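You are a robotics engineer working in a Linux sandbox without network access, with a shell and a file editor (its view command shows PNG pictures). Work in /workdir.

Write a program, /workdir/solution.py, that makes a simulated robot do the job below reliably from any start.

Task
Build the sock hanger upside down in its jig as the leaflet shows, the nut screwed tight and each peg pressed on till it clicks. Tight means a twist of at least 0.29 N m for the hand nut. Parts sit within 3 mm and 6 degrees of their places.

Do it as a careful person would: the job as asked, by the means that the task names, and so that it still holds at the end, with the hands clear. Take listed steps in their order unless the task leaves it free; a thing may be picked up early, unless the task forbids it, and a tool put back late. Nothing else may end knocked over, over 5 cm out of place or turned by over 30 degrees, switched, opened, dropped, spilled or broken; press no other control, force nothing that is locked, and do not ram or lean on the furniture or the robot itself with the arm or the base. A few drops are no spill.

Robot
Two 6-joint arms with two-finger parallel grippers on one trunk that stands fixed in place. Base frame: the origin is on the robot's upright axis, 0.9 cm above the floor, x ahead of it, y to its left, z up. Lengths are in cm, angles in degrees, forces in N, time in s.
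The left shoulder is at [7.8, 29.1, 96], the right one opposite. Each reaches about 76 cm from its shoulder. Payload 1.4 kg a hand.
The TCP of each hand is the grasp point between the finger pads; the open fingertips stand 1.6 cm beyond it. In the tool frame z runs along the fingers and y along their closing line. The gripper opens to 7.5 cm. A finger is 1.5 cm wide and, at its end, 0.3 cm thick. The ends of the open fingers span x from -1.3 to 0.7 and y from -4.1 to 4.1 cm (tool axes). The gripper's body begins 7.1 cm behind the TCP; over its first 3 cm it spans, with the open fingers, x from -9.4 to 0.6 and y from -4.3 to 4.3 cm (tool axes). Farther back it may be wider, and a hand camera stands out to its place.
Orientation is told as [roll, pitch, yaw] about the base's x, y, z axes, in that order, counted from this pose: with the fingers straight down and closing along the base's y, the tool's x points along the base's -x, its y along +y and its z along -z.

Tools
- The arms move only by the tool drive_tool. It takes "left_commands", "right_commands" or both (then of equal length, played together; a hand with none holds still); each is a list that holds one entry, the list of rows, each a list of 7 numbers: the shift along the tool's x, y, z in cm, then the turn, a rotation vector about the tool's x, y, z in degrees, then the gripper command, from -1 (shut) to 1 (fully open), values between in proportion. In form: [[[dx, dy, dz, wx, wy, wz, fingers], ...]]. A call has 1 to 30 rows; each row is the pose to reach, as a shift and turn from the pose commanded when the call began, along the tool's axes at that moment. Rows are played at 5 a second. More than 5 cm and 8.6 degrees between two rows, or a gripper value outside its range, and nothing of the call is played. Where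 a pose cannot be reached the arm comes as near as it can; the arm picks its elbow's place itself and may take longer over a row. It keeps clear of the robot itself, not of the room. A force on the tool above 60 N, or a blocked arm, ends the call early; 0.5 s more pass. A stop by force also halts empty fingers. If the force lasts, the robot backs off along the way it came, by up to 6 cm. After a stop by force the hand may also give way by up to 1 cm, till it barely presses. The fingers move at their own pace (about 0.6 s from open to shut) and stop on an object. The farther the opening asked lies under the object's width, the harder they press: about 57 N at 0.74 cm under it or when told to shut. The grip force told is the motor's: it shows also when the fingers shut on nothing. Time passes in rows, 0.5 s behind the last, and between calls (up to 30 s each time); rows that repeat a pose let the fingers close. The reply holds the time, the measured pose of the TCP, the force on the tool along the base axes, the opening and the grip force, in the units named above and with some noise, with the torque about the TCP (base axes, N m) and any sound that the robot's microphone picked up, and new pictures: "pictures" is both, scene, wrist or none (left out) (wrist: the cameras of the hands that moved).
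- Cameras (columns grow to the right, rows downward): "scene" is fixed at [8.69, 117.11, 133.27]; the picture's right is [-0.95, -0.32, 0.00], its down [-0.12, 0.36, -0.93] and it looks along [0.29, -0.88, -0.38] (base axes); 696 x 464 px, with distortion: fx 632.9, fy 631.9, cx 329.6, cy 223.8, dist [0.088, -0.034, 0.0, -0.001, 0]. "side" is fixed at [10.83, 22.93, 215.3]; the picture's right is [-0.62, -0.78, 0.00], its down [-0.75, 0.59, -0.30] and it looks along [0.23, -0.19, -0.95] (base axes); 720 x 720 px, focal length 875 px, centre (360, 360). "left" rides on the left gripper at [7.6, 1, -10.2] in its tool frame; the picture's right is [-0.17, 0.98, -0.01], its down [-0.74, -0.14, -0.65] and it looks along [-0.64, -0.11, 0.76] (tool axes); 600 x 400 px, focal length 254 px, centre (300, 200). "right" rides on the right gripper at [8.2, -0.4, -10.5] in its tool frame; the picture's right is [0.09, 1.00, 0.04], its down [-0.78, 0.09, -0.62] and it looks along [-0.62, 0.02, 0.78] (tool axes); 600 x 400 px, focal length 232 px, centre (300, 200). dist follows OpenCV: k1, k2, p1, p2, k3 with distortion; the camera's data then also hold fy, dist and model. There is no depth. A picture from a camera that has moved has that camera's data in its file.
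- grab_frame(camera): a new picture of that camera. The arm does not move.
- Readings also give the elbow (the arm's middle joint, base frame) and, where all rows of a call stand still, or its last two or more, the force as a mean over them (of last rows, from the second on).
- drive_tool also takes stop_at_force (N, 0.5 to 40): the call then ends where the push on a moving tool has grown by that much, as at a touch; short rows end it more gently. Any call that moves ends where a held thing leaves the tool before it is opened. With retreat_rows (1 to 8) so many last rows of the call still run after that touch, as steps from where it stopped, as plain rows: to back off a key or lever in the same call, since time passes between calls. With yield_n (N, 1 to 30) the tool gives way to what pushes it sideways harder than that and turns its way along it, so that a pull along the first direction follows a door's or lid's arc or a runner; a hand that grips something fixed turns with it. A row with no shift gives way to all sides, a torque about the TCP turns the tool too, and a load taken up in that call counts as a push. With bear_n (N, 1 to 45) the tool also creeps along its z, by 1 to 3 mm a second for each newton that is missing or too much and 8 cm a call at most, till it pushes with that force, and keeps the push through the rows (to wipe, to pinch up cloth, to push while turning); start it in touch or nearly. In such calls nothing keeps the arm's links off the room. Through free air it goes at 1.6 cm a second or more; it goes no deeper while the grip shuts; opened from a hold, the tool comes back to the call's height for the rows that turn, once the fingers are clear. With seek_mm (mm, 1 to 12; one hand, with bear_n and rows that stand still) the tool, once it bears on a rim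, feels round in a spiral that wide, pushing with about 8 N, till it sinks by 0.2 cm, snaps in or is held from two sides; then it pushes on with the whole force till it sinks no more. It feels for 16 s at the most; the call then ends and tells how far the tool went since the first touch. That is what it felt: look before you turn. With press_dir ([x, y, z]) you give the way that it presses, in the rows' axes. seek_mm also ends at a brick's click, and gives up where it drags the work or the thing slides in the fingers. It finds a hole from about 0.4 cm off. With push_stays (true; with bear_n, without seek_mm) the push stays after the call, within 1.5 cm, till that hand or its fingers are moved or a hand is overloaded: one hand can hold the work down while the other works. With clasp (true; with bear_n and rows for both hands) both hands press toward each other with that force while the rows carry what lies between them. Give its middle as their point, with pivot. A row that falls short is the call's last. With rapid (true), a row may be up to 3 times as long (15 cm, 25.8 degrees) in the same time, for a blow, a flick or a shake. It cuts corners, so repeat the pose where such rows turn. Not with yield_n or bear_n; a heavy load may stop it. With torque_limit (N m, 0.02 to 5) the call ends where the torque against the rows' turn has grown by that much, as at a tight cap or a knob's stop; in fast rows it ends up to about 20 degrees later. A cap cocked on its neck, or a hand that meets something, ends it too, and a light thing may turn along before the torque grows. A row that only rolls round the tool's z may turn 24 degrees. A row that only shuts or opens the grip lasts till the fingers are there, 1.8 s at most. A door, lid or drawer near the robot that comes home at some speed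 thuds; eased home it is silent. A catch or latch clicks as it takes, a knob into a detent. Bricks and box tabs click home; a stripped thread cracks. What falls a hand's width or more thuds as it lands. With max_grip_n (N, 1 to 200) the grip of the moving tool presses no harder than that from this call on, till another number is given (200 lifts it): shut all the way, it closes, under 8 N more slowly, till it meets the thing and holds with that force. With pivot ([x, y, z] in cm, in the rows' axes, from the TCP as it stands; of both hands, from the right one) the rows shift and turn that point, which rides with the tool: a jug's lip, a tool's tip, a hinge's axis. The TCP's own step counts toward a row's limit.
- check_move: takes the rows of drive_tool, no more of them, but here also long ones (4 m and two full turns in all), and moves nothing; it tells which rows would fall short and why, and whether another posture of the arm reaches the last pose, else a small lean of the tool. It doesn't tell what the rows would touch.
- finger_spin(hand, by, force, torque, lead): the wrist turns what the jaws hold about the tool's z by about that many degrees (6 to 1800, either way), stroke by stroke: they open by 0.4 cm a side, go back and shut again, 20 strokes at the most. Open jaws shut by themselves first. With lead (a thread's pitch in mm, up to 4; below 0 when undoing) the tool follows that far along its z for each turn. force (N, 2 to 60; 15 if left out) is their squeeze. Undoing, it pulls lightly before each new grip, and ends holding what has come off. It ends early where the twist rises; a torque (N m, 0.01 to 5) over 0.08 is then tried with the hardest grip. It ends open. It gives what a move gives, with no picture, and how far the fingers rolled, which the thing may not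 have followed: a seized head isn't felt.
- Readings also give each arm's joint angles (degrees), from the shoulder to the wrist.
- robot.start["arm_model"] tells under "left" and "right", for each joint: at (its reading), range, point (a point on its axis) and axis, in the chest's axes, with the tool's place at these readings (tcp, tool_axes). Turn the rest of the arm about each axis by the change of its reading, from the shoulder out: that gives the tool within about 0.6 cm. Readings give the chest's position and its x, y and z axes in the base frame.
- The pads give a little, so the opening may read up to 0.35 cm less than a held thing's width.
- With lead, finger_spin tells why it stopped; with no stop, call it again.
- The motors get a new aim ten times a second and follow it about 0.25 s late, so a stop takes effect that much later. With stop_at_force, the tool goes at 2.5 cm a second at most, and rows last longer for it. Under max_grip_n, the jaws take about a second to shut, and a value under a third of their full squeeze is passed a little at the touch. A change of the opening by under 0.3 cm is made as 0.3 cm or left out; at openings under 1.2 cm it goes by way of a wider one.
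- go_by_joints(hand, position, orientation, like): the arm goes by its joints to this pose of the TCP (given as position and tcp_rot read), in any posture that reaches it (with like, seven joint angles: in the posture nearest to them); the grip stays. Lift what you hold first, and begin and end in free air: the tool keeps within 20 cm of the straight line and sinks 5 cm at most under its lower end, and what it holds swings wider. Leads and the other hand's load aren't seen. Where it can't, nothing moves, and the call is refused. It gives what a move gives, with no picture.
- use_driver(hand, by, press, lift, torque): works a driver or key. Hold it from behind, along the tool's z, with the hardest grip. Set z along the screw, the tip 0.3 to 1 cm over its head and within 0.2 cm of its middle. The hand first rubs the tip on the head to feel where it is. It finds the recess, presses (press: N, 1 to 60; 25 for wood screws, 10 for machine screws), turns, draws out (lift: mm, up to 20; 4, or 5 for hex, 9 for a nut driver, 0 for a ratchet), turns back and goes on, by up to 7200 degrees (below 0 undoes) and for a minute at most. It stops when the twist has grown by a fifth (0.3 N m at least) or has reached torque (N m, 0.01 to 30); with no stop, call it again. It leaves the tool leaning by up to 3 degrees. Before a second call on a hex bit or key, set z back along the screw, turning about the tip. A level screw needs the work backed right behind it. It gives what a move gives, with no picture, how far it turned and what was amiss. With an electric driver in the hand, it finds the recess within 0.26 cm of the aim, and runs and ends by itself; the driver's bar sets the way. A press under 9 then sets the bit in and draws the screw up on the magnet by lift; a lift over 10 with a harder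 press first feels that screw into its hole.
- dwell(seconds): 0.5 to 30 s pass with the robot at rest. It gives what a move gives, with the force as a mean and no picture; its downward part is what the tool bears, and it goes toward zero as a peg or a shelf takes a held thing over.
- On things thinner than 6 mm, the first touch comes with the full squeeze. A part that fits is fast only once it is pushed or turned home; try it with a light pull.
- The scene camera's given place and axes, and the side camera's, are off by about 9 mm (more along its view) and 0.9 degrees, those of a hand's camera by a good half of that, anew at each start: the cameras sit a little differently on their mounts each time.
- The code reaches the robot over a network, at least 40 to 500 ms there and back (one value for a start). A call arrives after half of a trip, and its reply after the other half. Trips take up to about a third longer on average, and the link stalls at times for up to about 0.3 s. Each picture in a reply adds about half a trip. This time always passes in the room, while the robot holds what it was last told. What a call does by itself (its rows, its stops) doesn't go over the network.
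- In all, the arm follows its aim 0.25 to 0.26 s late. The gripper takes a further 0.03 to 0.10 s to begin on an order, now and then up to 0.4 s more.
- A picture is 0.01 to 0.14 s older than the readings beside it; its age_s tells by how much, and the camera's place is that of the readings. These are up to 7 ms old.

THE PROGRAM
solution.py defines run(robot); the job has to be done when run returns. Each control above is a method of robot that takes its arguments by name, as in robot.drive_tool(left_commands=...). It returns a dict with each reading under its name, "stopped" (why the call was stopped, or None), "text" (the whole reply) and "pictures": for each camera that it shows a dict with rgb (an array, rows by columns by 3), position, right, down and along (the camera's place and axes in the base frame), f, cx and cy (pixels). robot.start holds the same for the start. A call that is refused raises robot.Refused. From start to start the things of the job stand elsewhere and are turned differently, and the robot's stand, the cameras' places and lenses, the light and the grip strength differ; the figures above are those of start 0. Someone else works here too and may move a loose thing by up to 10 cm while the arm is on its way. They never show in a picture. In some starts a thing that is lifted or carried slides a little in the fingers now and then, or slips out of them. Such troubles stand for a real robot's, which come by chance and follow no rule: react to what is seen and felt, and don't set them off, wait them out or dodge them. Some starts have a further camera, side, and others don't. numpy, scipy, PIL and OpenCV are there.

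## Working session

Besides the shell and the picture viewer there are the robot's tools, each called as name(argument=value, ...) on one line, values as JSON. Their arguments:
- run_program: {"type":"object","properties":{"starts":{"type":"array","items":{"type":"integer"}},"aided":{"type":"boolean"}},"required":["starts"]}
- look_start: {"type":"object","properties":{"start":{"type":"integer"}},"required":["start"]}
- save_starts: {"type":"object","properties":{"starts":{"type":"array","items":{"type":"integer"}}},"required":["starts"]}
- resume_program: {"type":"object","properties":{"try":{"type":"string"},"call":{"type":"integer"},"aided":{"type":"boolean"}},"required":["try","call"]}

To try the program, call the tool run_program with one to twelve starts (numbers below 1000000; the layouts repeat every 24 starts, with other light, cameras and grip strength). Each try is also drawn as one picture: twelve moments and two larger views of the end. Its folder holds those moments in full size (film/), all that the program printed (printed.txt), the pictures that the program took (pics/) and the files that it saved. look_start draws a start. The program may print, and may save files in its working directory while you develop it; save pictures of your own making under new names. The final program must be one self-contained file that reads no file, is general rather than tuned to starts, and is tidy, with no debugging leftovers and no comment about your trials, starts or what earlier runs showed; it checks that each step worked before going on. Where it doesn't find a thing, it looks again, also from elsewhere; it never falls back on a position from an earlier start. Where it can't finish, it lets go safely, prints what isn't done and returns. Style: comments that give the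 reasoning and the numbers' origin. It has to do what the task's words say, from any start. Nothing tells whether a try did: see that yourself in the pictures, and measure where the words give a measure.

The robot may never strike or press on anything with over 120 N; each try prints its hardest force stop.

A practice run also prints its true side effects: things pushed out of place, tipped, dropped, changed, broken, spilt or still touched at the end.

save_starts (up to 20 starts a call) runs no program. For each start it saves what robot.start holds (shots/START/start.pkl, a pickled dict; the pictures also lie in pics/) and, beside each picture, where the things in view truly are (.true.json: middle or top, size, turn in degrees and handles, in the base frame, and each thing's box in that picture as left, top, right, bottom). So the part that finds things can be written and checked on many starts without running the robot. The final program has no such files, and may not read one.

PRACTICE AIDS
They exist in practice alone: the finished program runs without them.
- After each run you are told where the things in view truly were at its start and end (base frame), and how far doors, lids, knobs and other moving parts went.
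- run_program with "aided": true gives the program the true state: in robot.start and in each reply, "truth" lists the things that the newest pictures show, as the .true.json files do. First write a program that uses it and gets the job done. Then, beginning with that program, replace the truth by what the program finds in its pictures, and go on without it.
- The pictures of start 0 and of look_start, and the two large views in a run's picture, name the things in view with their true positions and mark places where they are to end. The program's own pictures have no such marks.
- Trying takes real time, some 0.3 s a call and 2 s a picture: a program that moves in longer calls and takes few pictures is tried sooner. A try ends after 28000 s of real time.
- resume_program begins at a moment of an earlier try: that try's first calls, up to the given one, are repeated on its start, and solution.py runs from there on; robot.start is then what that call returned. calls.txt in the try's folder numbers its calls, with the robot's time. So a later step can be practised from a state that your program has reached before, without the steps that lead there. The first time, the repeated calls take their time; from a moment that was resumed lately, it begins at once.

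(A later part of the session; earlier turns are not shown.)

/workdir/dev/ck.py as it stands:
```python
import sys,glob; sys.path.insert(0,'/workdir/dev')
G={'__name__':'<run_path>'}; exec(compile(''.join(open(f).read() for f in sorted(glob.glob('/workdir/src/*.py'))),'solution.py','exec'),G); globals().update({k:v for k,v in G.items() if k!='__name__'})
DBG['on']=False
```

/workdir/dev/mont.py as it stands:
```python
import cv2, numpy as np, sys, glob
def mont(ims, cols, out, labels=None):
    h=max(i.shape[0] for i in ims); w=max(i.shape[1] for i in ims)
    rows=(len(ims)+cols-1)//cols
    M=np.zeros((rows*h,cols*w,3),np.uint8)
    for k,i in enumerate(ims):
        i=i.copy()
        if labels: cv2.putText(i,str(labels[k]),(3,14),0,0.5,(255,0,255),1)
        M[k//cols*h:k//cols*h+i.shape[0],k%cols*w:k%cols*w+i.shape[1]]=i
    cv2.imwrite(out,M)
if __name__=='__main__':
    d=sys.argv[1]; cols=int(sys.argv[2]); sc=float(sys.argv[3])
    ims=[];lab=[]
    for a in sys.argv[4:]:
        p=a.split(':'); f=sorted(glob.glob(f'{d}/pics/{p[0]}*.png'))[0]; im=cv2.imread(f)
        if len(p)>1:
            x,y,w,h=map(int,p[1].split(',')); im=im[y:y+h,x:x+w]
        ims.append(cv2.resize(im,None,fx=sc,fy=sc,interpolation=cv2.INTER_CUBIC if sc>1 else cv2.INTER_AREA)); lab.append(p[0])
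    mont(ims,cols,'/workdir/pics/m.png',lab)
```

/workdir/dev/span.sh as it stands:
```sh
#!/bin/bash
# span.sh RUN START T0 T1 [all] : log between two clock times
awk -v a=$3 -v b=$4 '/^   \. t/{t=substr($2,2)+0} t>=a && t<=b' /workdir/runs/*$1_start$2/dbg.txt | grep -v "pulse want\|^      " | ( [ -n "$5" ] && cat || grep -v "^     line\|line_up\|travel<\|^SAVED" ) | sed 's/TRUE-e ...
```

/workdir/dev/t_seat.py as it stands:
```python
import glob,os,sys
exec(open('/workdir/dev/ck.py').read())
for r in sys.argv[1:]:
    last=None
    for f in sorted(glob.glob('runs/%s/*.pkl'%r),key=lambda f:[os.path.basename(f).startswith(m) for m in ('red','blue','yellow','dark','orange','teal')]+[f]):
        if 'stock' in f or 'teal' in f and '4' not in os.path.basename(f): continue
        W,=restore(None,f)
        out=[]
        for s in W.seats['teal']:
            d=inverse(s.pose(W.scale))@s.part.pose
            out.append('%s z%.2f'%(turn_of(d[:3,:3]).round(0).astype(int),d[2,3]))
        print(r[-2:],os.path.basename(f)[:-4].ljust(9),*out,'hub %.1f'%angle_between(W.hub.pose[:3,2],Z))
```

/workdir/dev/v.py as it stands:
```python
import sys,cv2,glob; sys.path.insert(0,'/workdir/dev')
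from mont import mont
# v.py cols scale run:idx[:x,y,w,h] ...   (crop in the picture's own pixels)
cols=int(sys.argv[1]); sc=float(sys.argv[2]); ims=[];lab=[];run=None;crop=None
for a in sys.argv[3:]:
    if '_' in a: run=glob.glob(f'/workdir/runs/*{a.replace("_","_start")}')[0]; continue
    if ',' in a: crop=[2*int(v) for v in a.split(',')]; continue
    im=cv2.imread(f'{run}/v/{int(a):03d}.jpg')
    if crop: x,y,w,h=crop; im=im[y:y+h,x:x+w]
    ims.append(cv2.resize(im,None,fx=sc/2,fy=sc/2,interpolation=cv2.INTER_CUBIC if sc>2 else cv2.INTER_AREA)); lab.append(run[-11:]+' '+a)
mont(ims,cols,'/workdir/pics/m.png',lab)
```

```bash
cd /workdir && python dev/t_seat.py 049_start65 | head -7; python dev/brief.py 049 65 | sed -n 8,16p | cut -c1-150; grep -E "^      v29[0-6] (arm|hub|jig)" runs/049_start65/dbg.txt | cut -c1-130 | head -30; python dev/v.py 2 0.6 049_65 293 296
```

```text
65 teal4.0   [0 0 1] z0.04 [0 0 0] z0.02 [0 0 0] z0.05 [ 0  0 -1] z0.03 hub 0.1
65 orange1.0 [0 0 1] z0.04 [0 1 1] z0.02 [0 0 1] z0.05 [0 0 0] z0.03 hub 0.0
65 dark0.5   [0 0 1] z0.04 [0 0 1] z0.01 [0 0 1] z0.06 [0 0 0] z0.01 hub 0.1
65 dark1.0   [0 0 1] z0.04 [0 0 1] z0.00 [0 0 1] z0.05 [0 0 0] z0.01 hub 0.6
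65 yellow1.0 [0 0 1] z0.05 [0 1 1] z0.00 [0 0 1] z0.04 [0 0 0] z0.03 hub 0.2
65 yellow2.0 [-1  0 -1] z0.04 [0 1 1] z-0.02 [0 0 1] z0.03 [0 0 1] z0.00 hub 0.2
65 yellow2.5 [-1  0 -1] z0.04 [0 0 1] z-0.01 [0 0 1] z0.03 [0 0 1] z0.00 hub 0.4
 212 v226  teal l x-2.4 y180 t0 s0/0 (40,35) c1.9 seat |hlswC
 247 v237  teal l x-2.4 y180 t12 s0/0 (32,14) c1.9 seat |hlC
 277 v246  orange l x0.0 y0 t24 s300/0 (45,20) c1.6 seat |hlwC
 306 v256  dark r x0.0 y0 t34 s30/0 (61,-11) c4.9 seat |hlC
 345 v265  TIGHTEN right (0, 0.4, 0, 12) 145 -72 |ooooooooooooT
 747 v278  yellow r x2.9 y0 t-12 s0/0 (35,-38) c1.1 seat |hls(18)C
 791 v288  yellow r x3.7 y0 t-24 s0/0 (47,-35) c3.1 seat |hlUhlUhlUhllhlUhlUU !the peg did not find its pin
 913 v326  yellow r x2.9 y0 t-32 s0/0 (35,-42) c1.4 seat |hlUhlUhlUhlUhls(14)C
 997 v356  yellow r x2.9 y0 t-24 s0/0 (43,-46) c1.3 seat |hlspC
      v293 jig wood sup 0.77 out 91 shown 0.04 sur 1.3 [ 0.08 -0.16  0.01 -0.1  -0.02 -0.15 -0.  ]
      v294 hub white sup 0.62 out 78 shown 0.07 sur 2.2 [-0.04  0.07  0.02  0.08 -0.17  1.51  0.  ]
      v294 arm teal sup 0.19 out 19 shown 0.07 sur 0.8 [-0.06 -0.11  0.   -0.06 -0.04 -0.23 -0.  ]
      v294 arm teal sup 0.16 out 199 shown 0.74 sur 4.3 [ 0.13 -0.09  0.13  0.3  -0.36 -0.76  0.  ]
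      v294 arm teal sup 0.40 out 251 shown 0.19 sur 8.7 [ 0.24  0.3   0.12  0.84  0.46 -2.15  0.  ]
      v295 hub white sup 0.00 out 24 shown 0.03 sur 0.0 [0. 0. 0. 0. 0. 0. 0.]
      v295 arm teal sup 0.00 out 17 shown 0.01 sur 0.0 [0. 0. 0. 0. 0. 0. 0.]
      v295 arm teal sup 0.04 out 192 shown 0.69 sur 0.9 [ 0.01 -0.01  0.03  0.07 -0.11 -0.08  0.  ]
      v295 arm teal sup 0.80 out 354 shown 0.24 sur 8.2 [ 0.26  0.19  0.12  0.55  0.89 -1.61  0.  ]
      v296 hub white sup 0.73 out 38 shown 0.04 sur 1.8 [-0.11  0.06 -0.02 -0.1   0.07 -0.29  0.  ]
      v296 arm teal sup 0.17 out 184 shown 0.67 sur 2.4 [ 0.1  -0.05  0.07  0.23 -0.09 -0.43  0.  ]
      v296 arm teal sup 0.81 out 409 shown 0.26 sur 6.9 [ 0.25  0.2   0.11  0.83  0.49 -1.33  0.  ]
```

View /workdir/pics/m.png

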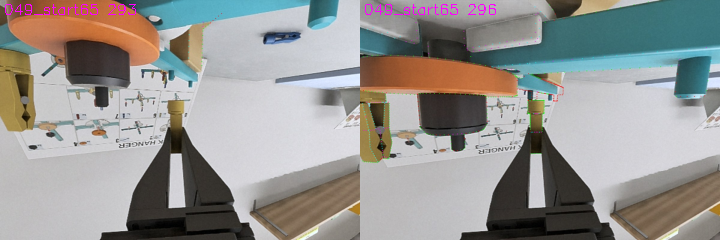

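```bash
cd /workdir && awk '/PICK peg blue right \(2.85, -0.47, 180, 44\)/{p=1} p&&(/^      v.*peg blue/||/lifted|at grasp|hover|land |review blue/){print; n++} n>34{exit}' runs/049_start57/dbg.txt | cut -c1-150; sed -n 95,274p src/30_vision.py
```

```text
      review blue [ 55.63 -32.11  74.33] w 2.25 [(0.93, 0.75), (0.54, 0.35)] trust 2.0 bias 0.30
      v429 peg blue sup 0.94 out 170 shown 1.00 sur 1.3 [-0.03  0.   -0.02  0.13 -1.04 -0.87  0.  ]
      v430 peg blue sup 0.98 out 147 shown 1.00 sur 1.1 [-0.07 -0.01 -0.09  0.68 -0.34  0.27  0.  ]
    at grasp err [0.02 0.02 0.23] TRUE-est [ 0.13 -0.61 -0.07] tilt 93/93 yaw 149.0/-42 foot [73.3, 75.1]
      v431 peg blue sup 0.85 out 114 shown 0.79 sur 3.1 [-0.03  0.03 -0.36  4.6   6.    0.27  0.  ]
      v431 peg blue sup 0.68 out 93 shown 0.74 sur 1.5 [ 0.01  0.04 -0.08  3.17  2.88  0.43 -0.  ]
      v431 peg blue sup 0.87 out 112 shown 0.80 sur 2.9 [-0.02  0.03 -0.37  4.77  6.14  0.27 -0.  ]
      v431 peg blue sup 0.93 out 117 shown 0.80 sur 1.9 [ 0.01  0.   -0.41  5.06  6.69  0.17 -0.  ]
      v431 peg blue sup 0.93 out 118 shown 0.80 sur 1.0 [ 0.08 -0.03 -0.42  4.8   6.92  0.13 -0.  ]
      v431 peg blue sup 0.87 out 112 shown 0.80 sur 2.9 [-0.02  0.03 -0.37  4.77  6.14  0.27 -0.  ]
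  lifted gap 1.01 TRUE-est [ 0.27 -0.66 -0.01] tilt 93/86 yaw 161.0/-42 foot [76.6, 78.5]
      v432 peg blue sup 0.88 out 112 shown 0.81 sur 1.2 [ 0.03 -0.03 -0.   -0.47 -0.53 -0.89 -0.  ]
      v432 peg blue sup 0.72 out 104 shown 0.83 sur 1.7 [-0.02 -0.05  0.02 -0.54 -0.22 -0.5   0.  ]
      v432 peg blue sup 0.81 out 118 shown 0.86 sur 1.1 [ 0.05 -0.03  0.01 -0.62 -0.86 -0.95  0.  ]
      v432 peg blue sup 0.85 out 118 shown 0.93 sur 0.8 [ 0.06 -0.06 -0.01 -0.95 -1.03 -1.1  -0.  ]
      v432 peg blue sup 0.83 out 118 shown 0.95 sur 0.7 [ 0.06 -0.06  0.02 -0.99 -1.08 -1.09 -0.  ]
      v432 peg blue sup 0.81 out 118 shown 0.86 sur 1.1 [ 0.05 -0.03  0.01 -0.62 -0.86 -0.95  0.  ]
      v434 peg blue sup 0.76 out 116 shown 0.88 sur 0.7 [ 0.02 -0.01  0.   -0.13 -0.29 -0.64  0.  ]
      v434 peg blue sup 1.00 out 49 shown 0.25 sur 0.9 [-0.01  0.01 -0.03  0.04  0.07 -0.27  0.  ]
      v435 peg blue sup 0.89 out 123 shown 0.81 sur 0.4 [ 0.01  0.    0.01  0.09 -0.17 -0.21  0.  ]
  hover [-0.09  0.15  1.39] TRUE-est [ 0.21 -0.33 -0.35] tilt 9/0 yaw 146.0/145 foot [83.0, 88.4]
      v436 peg blue sup 0.85 out 119 shown 0.80 sur 0.5 [ 0.01  0.01 -0.02  0.03 -0.01  0.23 -0.  ]
  land [0.14 0.08 1.21] want [0.   0.   0.88] TRUE-est [ 0.16 -0.31 -0.25] tilt 7/3 yaw 147.0/147 foot [82.9, 88.3]
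      v437 peg blue sup 0.86 out 121 shown 0.81 sur 0.3 [-0.    0.   -0.02  0.05  0.1   0.14 -0.  ]
      v438 peg blue sup 0.84 out 118 shown 0.78 sur 0.7 [-0.01 -0.    0.    0.17  0.47  0.12  0.  ]
      v440 peg blue sup 0.95 out 121 shown 0.79 sur 0.5 [-0.    0.   -0.   -0.17 -0.29 -0.11 -0.  ]
      v440 peg blue sup 0.96 out 28 shown 0.12 sur 0.7 [-0.01 -0.02 -0.   -0.05  0.03 -0.01 -0.  ]
  hover [ 0.04 -0.08  1.72] TRUE-est [ 0.17 -0.26 -0.36] tilt 8/0 yaw 145.0/145 foot [83.4, 88.7]
      v441 peg blue sup 0.93 out 119 shown 0.80 sur 0.5 [ 0.01 -0.01  0.   -0.12 -0.2  -0.13  0.  ]
      v441 peg blue sup 0.94 out 27 shown 0.11 sur 0.7 [-0.01 -0.01 -0.02 -0.02  0.08 -0.    0.  ]
  land [-0.07  0.    1.24] want [-0.04  0.04  1.21] TRUE-est [ 0.14 -0.28 -0.28] tilt 8/1 yaw 145.0/144 foot [82.9, 88.3]
      v442 peg blue sup 0.97 out 121 shown 0.80 sur 0.4 [ 0.01 -0.    0.01  0.05 -0.01 -0.11  0.  ]
      v442 peg blue sup 1.00 out 27 shown 0.11 sur 1.0 [-0.02  0.01 -0.04  0.02  0.12  0.08  0.  ]
      v443 peg blue sup 0.95 out 123 shown 0.81 sur 0.6 [ 0.01 -0.    0.   -0.12  0.05  0.19  0.  ]
      v445 peg blue sup 0.96 out 121 shown 0.81 sur 0.5 [-0.01 -0.   -0.   -0.03 -0.1  -0.22 -0.  ]
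# ---------------------------------------------------------------------------
# Things, and fitting their edges in a picture
# ---------------------------------------------------------------------------

class Thing:
    """A shape with a pose: in the room, or in the tool's frame while a hand holds it."""

    def __init__(self, kind, shape, material, frame, holder=None, scales=True):
        self.kind, self.shape, self.material = kind, shape, material
        self.frame, self.holder, self.scales = frame, holder, scales
        self.slot = None  # its rows in the estimator
        self.tints = {}  # its colour as each camera sees it
        self.mounted = False
        self.trust = self.bias = 0.0  # the evidence that it is there, and that it lies this way round

    @property
    def pose(self):
        return self.frame if self.holder is None else self.holder.pose @ self.frame

    @property
    def position(self):
        return self.pose[:3, 3]


class Fit:
    """A thing's model pulled onto the edges in a picture.

    The unknowns are seven: shift, turn and change of size, with the covariance prior. The result is
    their best value (change), the picture's own evidence on them (information, pull), and the share
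    of the expected outline that was really found (support). Merit also counts the inner edges, and how closely;
    cross merit does so for the edges that run across a long part.
    """

    STEP = 0.5  # pixels between the samples across an edge

    def __init__(self, picture, thing, scale, prior, others, tint, guess):
        self.picture, self.thing, self.tint = picture, thing, tint
        self.start, self.size = thing.pose, scale if thing.scales else 1.0
        self.others = [(other, inverse(other.pose), scale if other.scales else 1.0) for other in others]
        self.stiffness = np.linalg.inv(prior + 1e-9 * np.eye(7))
        self.change = np.append(guess, np.zeros(7 - len(guess)))
        self.support = self.merit = self.cross_merit = self.outline = self.surprise = self.shown = 0.0
        if not self.choose_edges(False):
            return
        slopes = self.edge_geometry()[2]
        doubt = np.sqrt(np.median(((slopes @ prior) * slopes).sum(1)))
        if doubt > 1.2:
            self.slide(min(3 * doubt + 1, 30))
        for reach in (6, 4, 3, 2, 1.5) if doubt > 1.2 else (3.5, 2, 1.5):
            if not self.choose_edges(reach <= 2):
                self.support = self.merit = self.cross_merit = 0.0
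                return
            self.settle(reach)
        self.surprise = math.sqrt(self.change @ self.stiffness @ self.change)

    @property
    def pose(self):
        return nudged(self.start, self.change[:3], self.change[3:6])

    def choose_edges(self, with_folds):
        """Pick the edge samples that the camera sees; tells whether there are enough of them."""
        shape, frame, size, picture = self.thing.shape, self.pose, self.size + self.change[6], self.picture
        camera = picture.pose[:3, 3]
        eye = apply(inverse(frame), camera) / size
        sight = unit(eye - shape.points)
        facing_a, facing_b = (shape.face_a * sight).sum(1), (shape.face_b * sight).sum(1)
        outer = (facing_a > 0) != (facing_b > 0)
        inner = (np.minimum(facing_a, facing_b) > 0.2) & (shape.is_sharp | shape.is_rim) & with_folds
        chosen = np.flatnonzero(outer | inner)
        whole = shape.lengths[outer].sum()
        chosen = chosen[picture.contains(apply(frame, shape.points[chosen] * size))]
        points, outer = shape.points[chosen], outer[chosen]
        across = np.cross(shape.tangents[chosen], sight[chosen])
        pixel = norm(eye - points) / picture.focal[0]
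        spans = shape.lengths[chosen] * norm(across) / pixel
        across = unit(across)
        across *= np.where(((shape.face_a + shape.face_b)[chosen] * across).sum(1) < 0, -1, 1)[:, None]
        beside = across * 1.5 * pixel[:, None]
        seen = ~shape.hides(eye, points + 0.2 * beside * outer[:, None])
        # An outline with more of the same thing behind it is only a fold, without a change of colour.
        border = outer & ~shape.hides(eye, eye + 3 * (points + beside - eye))
        whole -= shape.lengths[chosen][outer & ~(seen & border)].sum()
        seen &= border | with_folds
        probes = apply(frame, np.vstack([points + beside, points - beside]) * size)
        probes += 0.25 * unit(camera - probes)  # what the thing rests on doesn't hide it
        beyond = (probes - camera) * np.append(border, 0 * border)[:, None]  # an outline doesn't show in front of a twin
        for other, into, other_size in self.others:
            twin = other.shape is shape and other.material == self.thing.material
            covered = other.shape.hides(apply(into, camera) / other_size, apply(into, probes + twin * beyond) / other_size)
            seen &= ~covered.reshape(2, -1).any(0)
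        self.points, self.across, self.border = points[seen], across[seen], border[seen]
        self.tangents, self.spans = shape.tangents[chosen][seen], np.minimum(spans[seen], 12)
        self.outline = self.spans[self.border].sum()
        self.shown = shape.lengths[chosen][seen & border].sum() / max(whole, 1e-6)
        return self.border.sum() >= 8 and self.outline > 15

    def edge_geometry(self):
        """The samples' pixels, outward normals, and motion along those per unit of each unknown."""
        picture, frame = self.picture, self.pose
        levers = self.points @ frame[:3, :3].T * (self.size + self.change[6])
        world = frame[:3, 3] + levers
        pixels, depth = picture.project(world)
        along = picture.project(world + 0.01 * self.tangents @ frame[:3, :3].T)[0] - pixels
        outward = picture.project(world + 0.01 * self.across @ frame[:3, :3].T)[0] - pixels
        normals = unit(along[:, ::-1] * (1, -1))
        normals *= np.where((normals * outward).sum(1) < 0, -1, 1)[:, None]
        local = np.column_stack([normals * picture.focal, -(normals * (pixels - picture.centre)).sum(1)])
        by_shift = local / depth[:, None] @ picture.pose[:3, :3].T
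        by_size = (by_shift * levers).sum(1) / self.size
        return pixels, normals, np.column_stack([by_shift, np.cross(levers, by_shift) * RAD, by_size])

    def edge_scores(self, pixels, normals, reach):
        """Along each normal: offsets, the contrast there, and how much it looks like this thing's edge."""
        pad = 4
        count = int(reach / self.STEP) + pad
        offsets = np.arange(-count, count + 1) * self.STEP
        lines = pixels[:, None] + offsets[:, None] * normals[:, None]
        aside = normals[:, None, ::-1] * (0.8, -0.8)
        colours = sum(self.picture.sample(lines + k * aside) for k in (-1, 0, 1)) / 3
        contrast = norm(colours[:, pad + 1:1 - pad] - colours[:, pad - 1:-1 - pad])
        like = likeness(colours, self.thing.material, self.tint)
        inside, outside = like[:, :-2 * pad], like[:, 2 * pad:]
        fitting = np.where(self.border[:, None], ramp(inside - outside, 0.05, 0.5), np.maximum(inside, outside))
        return offsets[pad:-pad], contrast, fitting * contrast / (contrast + 12)

    def slide(self, reach):
        """Try every shift in the picture's plane: the way out of a poor first guess."""
        pixels, normals, slopes = self.edge_geometry()
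        offsets, _, scores = self.edge_scores(pixels, normals, reach + 1)
        scores = ndimage.gaussian_filter1d(ndimage.maximum_filter1d(scores, 3, 1), 1.5, 1)
        grid = np.arange(-int(reach), int(reach) + 1)
        shifts = np.array(list(itertools.product(grid, grid)))
        shifts = shifts[norm(shifts) <= reach]
        columns = np.round((shifts @ normals.T - offsets[0]) / self.STEP).astype(int)
        totals = scores[np.arange(len(normals)), columns] @ self.spans * (1 - 0.2 * (norm(shifts) / reach)**2)
        wanted = normals @ shifts[totals.argmax()]
        self.change += np.linalg.solve(slopes.T @ slopes / len(slopes) + self.stiffness, slopes.T @ wanted / len(slopes))

    def settle(self, reach):
        """Find the best edge within reach of each sample and move the model there, ignoring strays."""
        pixels, normals, slopes = self.edge_geometry()
        offsets, contrast, scores = self.edge_scores(pixels, normals, reach + 1.5)
        rows = np.arange(len(pixels))[:, None]
        peaks = contrast >= ndimage.maximum_filter1d(contrast, 3, 1)
        scores = scores * peaks * (np.abs(offsets) <= reach) * (1 - 0.4 * (offsets / reach)**2)
        best = np.clip(scores.argmax(1), 3, len(offsets) - 4)[:, None]
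        window = best + np.arange(-3, 4)
        mass = np.maximum(contrast[rows, window] - 0.6 * contrast[rows, best], 1e-6)
        misses = (mass * offsets[window]).sum(1) / mass.sum(1)
        found = ramp(scores[rows, best][:, 0], 0.08, 0.35)
        # Neighbouring samples err alike, so an edge counts once in 5 pixels, at 0.45 pixels of scatter.
        weights = found * self.spans / 5 / 0.45**2 * np.where(self.border, 1.0, 0.5)
        weights *= min(1, 600 / self.spans.sum())
        # Three further unknowns take up what no pose explains: blur that fattens the outline, and a shift.
        design = np.column_stack([slopes, self.border, normals])
        wanted = misses + slopes @ self.change
        fattening = 0.25 if self.thing.holder is None or self.thing.slot is None else 1.0  # a held part errs alike each time
        loose = np.diag([0.0] * 7 + [1 / fattening**2, 1 / 0.12**2, 1 / 0.12**2])
        held = loose + np.pad(self.stiffness, (0, 3))
        left = misses
        for width in (reach, 0.6 * reach, 0.4 * reach):
            trust = weights / (1 + (left / width)**2)**2
            normal, right = design.T @ (design * trust[:, None]), design.T @ (trust * wanted)
            solution = np.linalg.solve(normal + held, right)
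            left = wanted - design @ solution
        self.change = solution[:7]
        share = normal[:7, 7:] @ np.linalg.inv((normal + loose)[7:, 7:])
        self.information, self.pull = normal[:7, :7] - share @ normal[7:, :7], right[:7] - share @ right[7:]
        hits = (found > 0.4) & (np.abs(left) < 1.0)
        # A long part fits along its sides anywhere, so the direction with the least outline has its own say.
        spans = self.spans * self.border
        crossing = (normals @ np.linalg.eigh(normals.T @ (normals * spans[:, None]))[1][:, 0])**2
        self.support = min(spans @ hits / self.outline, (spans @ (crossing * hits) + 1) / (spans @ crossing + 2) + 0.35)
        closeness = self.spans * found * np.exp(-(left / 0.8)**2)
        self.merit, self.cross_merit = closeness.sum() / self.spans.sum(), closeness @ crossing / (self.spans @ crossing + 1)
        self.inside = (pixels - 2.5 * normals)[self.border & hits]
        self.dbg = (pixels, normals, misses, left, found, trust, hits)  #DBG
        self.dbg2 = (wanted, design)  #DBG
```

```bash
cd /workdir && dev/span.sh 049 60 340 385 | grep -v "pulse" | cut -c1-190 | head -30; echo; dev/span.sh 049 60 871 1003 | grep -v "pulse\|click<" | cut -c1-250 | head -70
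```

```text
 . t340.8 r move<pick [61.28 -23.33 75.54] lag [-0.4 1.7 0.6 -1.4 1.2 -1.2] F [1.5, 0.9, 3.4] gap 4.0 
 at grasp err [-0.09 0.04 0.02] T [-0.32 -0.85 0.08] tilt 0/1 foot [73.9, 76.6]
 . t344.1 r grip<shut<pick [61.35 -23.26 75.61] lag [-0.1 -0.3 -0.1 -0.3 -0. 0. ] F [3.0, 0.9, 0.0] gap 2.72 
 . t345.3 r move<pick [61.59 -23.19 79.46] lag [-0.1 -1.8 -1.3 1.9 0. 0. ] F [-0.4, 0.1, -3.5] gap 2.72 
 lifted gap 2.72 T [-0.45 -1.16 0.25] tilt 1/6 foot [77.7, 80.5]
 . t350.5 r move<landings [51.41 2.72 87.58] lag [-0.2 1.4 1.1 -2. -1.2 0.8] F [0.7, 0.4, 3.7] gap 2.72 
 hover [0.07 -0.19 1.73] T [-0.12 -0.95 0.31] tilt 7/0 foot [85.7, 88.9]
 . t353.8 r land<landings<thread [51.27 2.83 86.71] lag [-0.1 1.5 -0. 0.5 0. -0.1] F [-4.7, -2.6, 2.2] gap 2.72 
 . t355.8 r sink<push<landings [51.21 2.82 86.63] lag [-0.1 2.7 1.4 0.7 0. -0. ] F [-0.2, -0.2, 7.2] gap 2.72 
 land [-0.07 -0.06 0.91] want [0. 0. 1.29] T [-0.08 -0.99 0.23] tilt 6/1 foot [84.9, 88.0]
 . t356.8 r relax<let_go<mount [51.34 2.87 86.77] lag [-0.1 -0.3 0. -0.1 0. -0.1] F [2.0, 1.3, 0.0] gap 2.72 
 . t358.0 r grip<let_go<mount [51.36 2.85 86.79] lag [-0. -0.2 -0.1 0.1 -0. -0. ] F [2.9, 2.4, 0.1] gap 4.03 
 . t359.4 r move<let_go [51.31 2.88 90.37] lag [-0. -1.7 -1.6 1.8 -0.1 -0. ] F [-1.1, -0.7, -5.5] gap 4.03 
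 CONFIRM 0.05/0.07 0.04/0.05 shift 0.12 T [-17.43 -12.03 -10.66] tilt 0/0 foot [73.9, 76.6]
 CONFIRM 0.00/0.07 0.02/0.04 shift 0.71 T [-17.46 -12.04 -10.65] tilt 0/0 foot [73.9, 76.6]
 CONFIRM 0.00/0.07 0.03/0.03 shift 0.70 T [-17.47 -12.04 -10.66] tilt 0/0 foot [73.9, 76.6]
 CONFIRM 0.02/0.05 0.01/0.03 shift 0.77 T [-17.47 -12.05 -10.67] tilt 0/0 foot [73.9, 76.6]
SETBACK the nut did not stay on its seat
 . t383.0 l relax<recover<persist [49.39 4.1 93.31] lag [-0.2 -0.2 -0.5 0.3 -0. -0.4] F [-2.9, 0.9, -2.5] gap 7.46 
 . t384.0 l grip<recover<persist [49.38 4.1 93.3 ] lag [-0.2 -0.2 -0.6 0.3 -0. -0.4] F [-2.6, 2.1, -2.3] gap 7.46 
 . t385.0 l move<recover [49.19 4.22 93.33] lag [-0.1 -0.1 -2.4 2.2 -0. -0.2] F [-4.9, 4.7, -5.3] gap 7.46 

 . t871.8 r move<let_go [58.97 7.13 89.92] lag [0. -2.1 -1.5 1.8 -0. -0. ] F [-1.7, -0.7, -4.0] gap 2.66 
 CONFIRM 0.99/0.98 0.78/0.79 shift 0.17 T [0.27 -0.93 -0.04] tilt 1/0 foot [83.5, 89.2]
PRESS left (0, 1.5, 0, 34) 5 -51
 . t886.4 l move<settle [58.68 8.42 90.92] lag [0.2 -2.1 1.6 -1.9 1.2 -1.1] F [14.9, -6.2, 2.3] gap 4.32 
 . t889.0 l move<settle [58.36 8.45 85.96] lag [0.3 1.8 0.2 -1.3 -0.8 0.9] F [-4.7, 1.8, 3.1] gap 4.32 
 . t890.1 l move<settle [59.11 8.29 86.98] lag [0.2 -1.7 -0.3 -1.3 1.2 -1. ] F [0.1, -0.1, -3.1] gap 4.32 
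 at grasp err [0.04 0.01 0.25] T [0.17 -0.99 0.08] tilt 1/1 foot [83.5, 89.2]
 . t892.7 l grip<shut<press_home [59.1 8.54 86.86] lag [-0.1 0.4 -0.2 0.4 -0.4 -0.1] F [-3.5, 1.0, -0.1] gap 1.5 
 aside [0.03 0.02 0. ] T [0.27 -0.89 0.08] tilt 1/1 foot [83.5, 89.2] BASE TRUE-est [0.21 -0.83 0.1 ] tilt 0/0 yaw 32.0/32 foot [81.9, 84.2]
 press 9 [2.5, -1.0, 7.3] [-0.05 0.05 -0.24] False
 press 10 [4.1, -1.7, 9.4] [-0.08 0.04 -0.29] False
 press 11 [-2.1, 0.8, 8.3] [-0.15 0.07 -0.36] False
 press 13 [4.8, -1.5, 12.8] [-0.17 0.07 -0.38] False
 press 14 [3.2, -0.9, 13.4] [-0.25 0.07 -0.5 ] False
 press 16 [3.8, -1.1, 15.6] [-0.27 0.08 -0.55] False
 press 18 [6.3, -3.0, 18.0] [-0.37 0.13 -0.71] False
 press 20 [1.4, -1.1, 17.8] [-0.44 0.14 -0.85] False
 press 22 [-0.4, -0.6, 20.2] [-0.5 0.14 -0.97] False
 press 25 [2.2, -1.0, 22.7] [-0.53 0.14 -1.07] False
 press 28 [3.2, -1.1, 25.1] [-0.63 0.16 -1.43] False
 press 32 [3.3, -2.0, 25.3] [-0.74 0.19 -2.22] True
 . t904.3 l relax<press_home<fill [58.92 8.46 86.16] lag [-0.1 1.7 0.2 1.3 -0.4 -0.2] F [-4.9, 2.9, 3.4] gap 1.44 
 . t906.5 l grip<press_home<fill [59.01 8.53 86.32] lag [-0.2 1.8 0.3 1.2 -0.6 -0.2] F [-0.5, 0.5, 0.0] gap 4.32 ["left hand out of reach, approached as far as the arm can: row 1 (row 1: the
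SETBACK the left arm stopped: out of reach
 . t907.3 l resync<relax<recover<persist [59.01 8.53 86.32] lag [-0. 0. -0. 0. 0. -0.] F [0.2, 0.3, -0.1] gap 4.32 
 . t908.1 l relax<recover<persist [59.01 8.47 86.35] lag [-0.2 0.1 0.1 0.4 -0.1 -0. ] F [2.3, -1.1, 0.2] gap 4.32 
 . t909.3 l grip<recover<persist [59.01 8.47 86.35] lag [-0.2 0.1 0.1 0.4 -0.1 -0. ] F [4.9, -0.8, 0.6] gap 5.63 
 . t910.7 l move<recover [59.08 8.46 89.52] lag [-0.1 -2.3 -0.7 1.8 -0. -0. ] F [7.2, -2.6, -1.9] gap 5.63 
 CONFIRM 0.66/0.92 0.55/0.71 shift 0.30 T [0.18 -0.9 -0.32] tilt 1/1 foot [83.2, 88.8]
PRESS left (0, 1.5, 0, 34) 5 -51
 . t916.1 l move<settle [58.35 8.72 85.62] lag [0.1 1.2 0.6 -1.6 -1. 0.9] F [3.1, -1.8, 3.4] gap 4.29 
 at grasp err [-0.08 0.02 -0.29] T [0.35 -1.01 -0.04] tilt 1/1 foot [83.2, 88.8]
 . t920.6 l grip<shut<press_home [58.77 8.6 86.04] lag [-0.1 -0.4 0.1 0.3 0. -0.1] F [4.2, -2.1, 2.2] gap 1.41 
 aside [-0.11 0.06 0. ] T [0.35 -1.01 -0.04] tilt 1/1 foot [83.1, 88.8] BASE TRUE-est [0.25 -0.92 0.01] tilt 0/0 yaw 32.0/33 foot [81.9, 84.2]
 press 9 [2.4, 0.1, 8.2] [-0.07 0.03 -0.18] False
 press 10 [3.6, -1.5, 7.8] [-0.06 0.04 -0.19] False
 press 11 [5.9, -2.0, 10.4] [-0.08 0.04 -0.25] False
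 press 13 [3.1, -1.0, 11.1] [-0.14 0.05 -0.33] False
 press 14 [-0.6, -0.1, 12.1] [-0.23 0.07 -0.4 ] False
 press 16 [0.8, -0.5, 13.3] [-0.25 0.07 -0.46] False
 press 18 [0.9, -0.3, 15.8] [-0.27 0.1 -0.53] False
 press 20 [4.0, -2.0, 19.8] [-0.45 0.14 -0.8 ] False
 press 22 [1.1, 0.5, 20.2] [-0.52 0.06 -0.9 ] False
 press 25 [2.6, -0.8, 21.9] [-0.54 0.07 -1.02] False
 press 28 [5.8, -1.8, 25.1] [-0.62 0.07 -1.3 ] False
 press 32 [8.0, -2.6, 27.4] [-0.72 0.11 -1.71] False
 press 35 [0.7, -0.3, 30.8] [-0.72 0.13 -1.8 ] False
 press 40 [1.5, -0.8, 33.4] [-0.73 0.1 -1.91] False
 press 45 [1.1, -0.2, 39.6] [-0.72 0.1 -2.05] False
 . t935.1 l resync<relax<press_home<fill [58.77 8.53 85.95] lag [-0. 0. 1.3 -1. -0.1 0.1] F [4.9, -2.8, 3.2] gap 1.41 ['stops so far: 1']
 . t935.9 l relax<press_home<fill [58.74 8.5 85.99] lag [-0.2 0.1 -0. 0.3 -0.1 -0.2] F [-1.6, 1.0, 0.8] gap 1.41 ['stops so far: 1']
 . t937.5 l grip<press_home<fill [58.78 8.57 86.02] lag [-0.2 0. 0.1 0.3 -0.2 -0.2] F [0.3, 0.8, 0.7] gap 4.32 ['stops so far: 1']
 . t939.3 l move<press_home [58.56 8.66 90.88] lag [-0.1 -2.6 -0.5 0.9 0.1 -0.1] F [4.2, -1.9, -2.9] gap 4.32 ['stops so far: 1']
 CONFIRM 0.92/0.94 0.71/0.73 shift 0.20 T [0.33 -0.97 -0.04] tilt 1/1 foot [83.2, 88.8]
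PRESS left (0, 1.5, 0, 34) 5 -51
 . t946.6 l move<settle [58.51 8.36 85.59] lag [0.4 1.2 0.3 -1.2 -0.8 0.8] F [4.2, -2.6, 2.8] gap 4.29 ['stops so far: 1']
 at grasp err [-0.06 -0.07 -0.26] T [0.19 -0.94 0.05] tilt 1/1 foot [83.2, 88.8]
 . t951.2 l grip<shut<press_home [58.96 8.49 85.96] lag [-0.1 -0.3 -0.1 0.4 0.1 -0.1] F [-5.2, 2.9, 0.0] gap 1.5 ['stops so far: 1']
 aside [-0.03 0.02 0. ] T [0.19 -0.94 0.05] tilt 1/1 foot [83.2, 88.8] BASE TRUE-est [0.19 -0.9 0.14] tilt 0/1 yaw 32.0/32 foot [81.9, 84.2]
 press 9 [2.5, -0.3, 7.2] [-0.06 -0.04 -0.13] False
 press 10 [4.1, -1.0, 8.9] [-0.04 -0.02 -0.16] False
 press 11 [3.8, -1.1, 9.5] [-0.07 -0.04 -0.2 ] False
 press 13 [1.5, -0.1, 10.6] [-0.15 -0.03 -0.27] False
 press 14 [0.3, -0.1, 14.1] [-0.2 0. -0.36] False
 press 16 [4.1, -0.7, 15.6] [-0.23 -0.01 -0.42] False
 press 18 [2.9, -1.3, 17.0] [-0.24 -0. -0.5 ] False
 press 20 [3.2, -1.3, 18.0] [-0.42 0.07 -0.77] False
 press 22 [5.4, -0.9, 21.4] [-0.46 0.08 -0.83] False
 press 25 [2.1, -1.9, 22.1] [-0.46 0.12 -0.96] False
 press 28 [3.1, -0.9, 24.8] [-0.58 0.13 -1.41] False
```

```bash
cd /workdir && ls src dev && wc -l src/* && cat src/70_job.py
```

```text
dev:
alltruth.pkl
base0.py
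base1.py
blk.py
brief.py
build.py
callof.sh
ck.py
dims.json
dims.py
dims_it.py
exp1.py
exp1_run.py
exp2.py
exp3.py
exp4.py
exp5.py
exp6.py
exp7.py
exp8.py
exp9.py
exp_truth.py
explore1.py
finger_ba.py
fitcal.py
hold_arm.pkl
hold_peg.pkl
holdset.pkl
holdset.py
leads.py
lib.py
mont.py
offline.py
ortho.py
pegs.py
plans.sh
plot.py
ready.py
resume.py
resume2.py
run1.py
showlog.py
span.sh
story.sh
sub.py
t_brute.py
t_drag.py
t_find.py
t_fingers.py
t_hold.py
t_hold2.py
t_plan.py
t_seat.py
t_spot.py
t_stick.py
t_touch.py
t_yaw.py
unpick.py
v.py

src:
10_geom.py
20_shape.py
25_kit.py
30_vision.py
35_estimator.py
40_hand.py
50_cell.py
55_find.py
60_plan.py
62_rake.py
65_handling.py
68_fasten.py
70_job.py
90_dbg.py
   144 src/10_geom.py
   105 src/20_shape.py
    64 src/25_kit.py
   274 src/30_vision.py
   180 src/35_estimator.py
   317 src/40_hand.py
   154 src/50_cell.py
   383 src/55_find.py
   263 src/60_plan.py
   153 src/62_rake.py
   300 src/65_handling.py
   182 src/68_fasten.py
   230 src/70_job.py
   102 src/90_dbg.py
  2851 total

# ---------------------------------------------------------------------------
# The job, in the leaflet's order: the arms on the hub's pins, the disc, the
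# nut, yellow pegs on the inner studs, blue ones on the outer, red on the nut
# ---------------------------------------------------------------------------

class Job(Fastener):
    RISKY = 11  # what a grip costs whose fingers come down 40 degrees askew, or brush another part

    def __init__(self, robot):
        super().__init__(robot)
        self.planner, self.seats, self.troubles = Raker(self), {}, (Setback, robot.Refused)
        self.ready, self.strokes_left = set(), 50

    def seats_for(self, material, built):
        """The leaflet's places for the parts of a colour, on what has been built so far."""
        if material == "teal":
            places = [(self.hub, pose(axes=turn(Z * 90 * k)) @ pose(X * (PIN_RADIUS - ARM_HOLE))) for k in range(4)]
        elif material == "orange":
            places = [(self.hub, pose(Z * ARM_HEIGHT))]
        elif material == "dark":
            places = [(built["orange"][0].part, pose(Z * DISC_HEIGHT))]
        elif material == "red":
            places = [(built["dark"][0].part, pose(Z * NUT_HEIGHT))]
        else:
            places = [(arm.part, pose((ARM_STUDS[material], 0, ARM_HEIGHT))) for arm in built["teal"]]
        return [Seat(*place) for place in places]

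    def confirm(self, hand, seat):
        """Check that a part shows on its seat, from other sides too if need be. If not, it is loose again, or lost."""
        part, picture = seat.part, hand.picture()
        for attempt in range(4):
            if attempt:
                hand, picture = self.inspect(self.middle(part))
            for thing in (self.jig, seat.base):
                self.track(hand, picture, thing)
            there, free = (self.fit(hand, picture, part, doubt(slack, 8 * slack)) for slack in (0, 0.4))
            shift = norm(apply(free.pose, self.hole(part)) - apply(there.start, self.hole(part)))
            moved = free.support > 0.7 and free.merit > there.merit + 0.12
            askew = moved and shift > (0.7 if part.kind == "peg" else 0.4)
            dbg("  CONFIRM", "%.2f/%.2f %.2f/%.2f shift %.2f" % (there.support, free.support, there.merit, free.merit, shift), truth_of(part, self.scale))  #DBG
            if askew and attempt:
                break
            if moved and not askew:
                part.frame = free.pose
                self.estimator.put(part, doubt(0.2, 3), seat.base)
            if not askew and self.track(hand, picture, part) or part.kind == "peg" and seat.fast:
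                return
        seat.part, seat.fast, part.mounted = None, False, False
        if askew:
            part.frame = free.pose
            self.estimator.put(part, doubt(0.2, 3), seat.base)
        else:
            self.lose(part)
        raise Setback(f"the {part.kind} did not stay on its seat")

    def mount(self, leg):
        hand, part, seat = leg.hand, leg.part, leg.seat
        part.kind = KIT[part.material][0]  # however it stood
        if part.kind == "peg":
            seat.fast = self.plug(leg)
        else:
            self.thread(leg)
        if part.kind in ("arm", "disc"):
            self.lower(leg)
            seat.fast = True
        self.let_go(hand, seat)
        self.confirm(hand, seat)

    def carry(self, leg):
        style = leg.hand, leg.grasp.yaw, leg.grasp.tilt
        toll = self.planner.mistrust[style] + 3
        self.planner.mistrust[style] += toll  # it stays only if the leg fails
        self.pick(leg)
        if leg.seat:
            self.mount(leg)
            self.planner.mistrust.clear()
        else:
            if leg.end is not None:
                self.lay_down(leg.hand, leg.end)
            self.planner.mistrust[style] -= toll

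    def rake(self, part, seats):
        """Slide a part along till it is easy to grip; tells whether there was a way to."""
        raked = False
        while part and self.strokes_left and (stroke := self.planner.stroke_for(part)):
            raked = True
            self.strokes_left -= 1
            if stroke.fetch:
                self.planner.mistrust[stroke.hand] += 0.5  # if it gets nowhere, the other hand is to try
                self.carry(stroke.fetch)
            elif (part := self.stroke(part, stroke)) and (leg := self.planner.plan(part, seats, True)) and leg.risk < self.RISKY - 3:
                break
        for hand in self.hands:
            if hand.held:
                self.lay_down(hand, self.planner.spot_for(hand))
        return raked

    def make_ready(self):
        """Clear the jig, and fetch what is out of reach or would be once the hanger stands; tells whether all is ready."""
        built, ghosts = {}, []
        for material, (kind, count) in KIT.items():
            self.gather(material, count)
            seats = built[material] = self.seats_for(material, built)
            for seat in seats:
                seat.part = Thing(kind, SHAPES[kind], material, seat.pose(self.scale))
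                seat.part.mounted = True
                ghosts.append(seat.part)
            for part in self.loose(material):
                if part not in self.ready and self.fetch(part, seats, ghosts):
                    return False
                self.ready.add(part)
        return True

    def fetch(self, part, seats, ghosts):
        """Take a part a step toward the open table if it lies in the jig, or badly; tells whether it did."""
        later, in_jig = self.planner.plan(part, seats, True, ghosts), self.heights(self.middle(part)[None], ("jig",))[0]
        hemmed_in = in_jig or not later or later.risk > 5 and norm(part.position - self.jig.position) < 22
        now = hemmed_in and self.planner.plan(part, seats, True, direct=False)
        if hemmed_in: dbg("CLEAR?", part.material, part.position, later and round(later.risk, 1), now and round(now.risk, 1))  #DBG
        leg = now if now and (in_jig or not later or later.risk > now.risk + 3) else later
        if (not leg or leg.risk > self.RISKY) and self.rake(part, seats):
            return True
        if leg is not later:
            self.carry(leg)
        return leg is not later

    def advance(self, material, seats):
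        """Take a loose part of a colour one step toward one of these seats."""
        self.gather(material, len(seats), 1)
        parts = self.loose(material)
        # Far seats first: the hand has to reach over the near ones.
        for seat in sorted(seats, key=lambda seat: -norm(seat.pose(self.scale)[:2, 3])):
            for relays, limit in ((False, 9), (True, math.inf)):
                legs = [self.planner.plan(part, [seat], relays) for part in parts]
                legs = [leg for leg in legs if leg and leg.cost < limit]
                if legs:
                    leg = min(legs, key=lambda leg: leg.cost)
                    if leg.risk < self.RISKY + 3 or not self.rake(leg.part, seats):
                        self.carry(leg)
                    return
        if not any(self.rake(part, seats) for part in parts):
            raise Setback(f"no {material} {KIT[material][0]} is in sight and in reach")

    def find_hanger(self):
        """Make sure, from several sides if need be, that the hanger still sits in its jig."""
        for _ in range(5):
            hand, _ = self.inspect(self.hub.position + Z * 2)
            self.rattle(5)
            self.hanger_seen = any(self.look(hand, [self.jig] + self.hanger)[1:])
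            if self.hanger_seen:
                return
        raise Mishap("the hanger has left its jig")

    def fill(self, material):
        """Take the next step with the parts of a colour; tells whether they are all fast on their seats."""
        if not self.hanger_seen and len(self.hanger) > 1:  # the bare white hub may be lost in glare
            self.find_hanger()
        seats = self.seats.setdefault(material, self.seats_for(material, self.seats))
        for seat in seats:
            if seat.part and not seat.fast:
                if seat.tried:
                    self.confirm(self.inspect(seat.part.position)[0], seat)
                seat.tried = True
                seat.fast = self.tighten(seat) if seat.part.kind == "nut" else self.press_home(seat)
                break
        else:
            if not all(seat.part for seat in seats):
                self.advance(material, [seat for seat in seats if seat.part is None])
        checkpoint(self, material + str(sum(bool(seat.part) + bool(seat.fast) for seat in seats) / 2))  #DBG
        return all(seat.fast for seat in seats)

    def recover(self):
        """Lift the hands out of trouble, and lay down what they still hold."""
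        for hand in self.hands:
            if not hand.parked:
                hand.relax()
                if not hand.held and hand.opening < hand.gap + 0.1:
                    hand.grip(hand.gap + SPARE)
                hand.move(nudged(hand.model.pose, Z * np.clip(self.table + 20 - hand.model.pose[2, 3], 0, 3.5)))
            if hand.held and hand.gap < 0.2:
                self.lose(hand.held)
                hand.held = None
            elif hand.held:
                self.lay_down(hand, self.planner.spot_for(hand))

    def persist(self, step, *arguments):
        """Repeat a step till it tells that it is done; after a setback, get clear first."""
        setback = None
        for _ in range(40):
            try:
                if setback:
                    self.recover()
                setback = None
                if step(*arguments):
                    return
            except self.troubles as trouble:
                setback = trouble
                dbg("SETBACK", setback); DBG["setbacks"] += 1; assert DBG["setbacks"] < DBG["most"]  #DBG
        raise setback or Setback("it makes no headway")

    def build(self):
        for step in (self.survey, self.take_stock, self.make_ready):
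            self.persist(step)
        for material in KIT:
            self.persist(self.fill, material)

    def withdraw(self):
        """Put down what is still held, and park both hands clear of the work."""
        self.recover()
        for hand in self.hands:
            if not hand.parked:
                self.travel(hand, hand.park)
        return True

    def undone(self):
        counts = {material: count - sum(seat.fast for seat in self.seats.get(material, ())) for material, (_, count) in KIT.items()}
        return ", ".join(f"{count} {material} {KIT[material][0]}(s)" for material, count in counts.items() if count)


def run(robot):
    job = Job(robot)
    try:
        job.build()
        print("The sock hanger is built: the nut is tight and every peg is home.")
    except (Mishap, *job.troubles) as trouble:
        print(f"Stopped, as {trouble}. Not fixed in place: {job.undone()}.")
    with contextlib.suppress(*job.troubles):
        job.persist(job.withdraw)
    flush_pic()  #DBG
```

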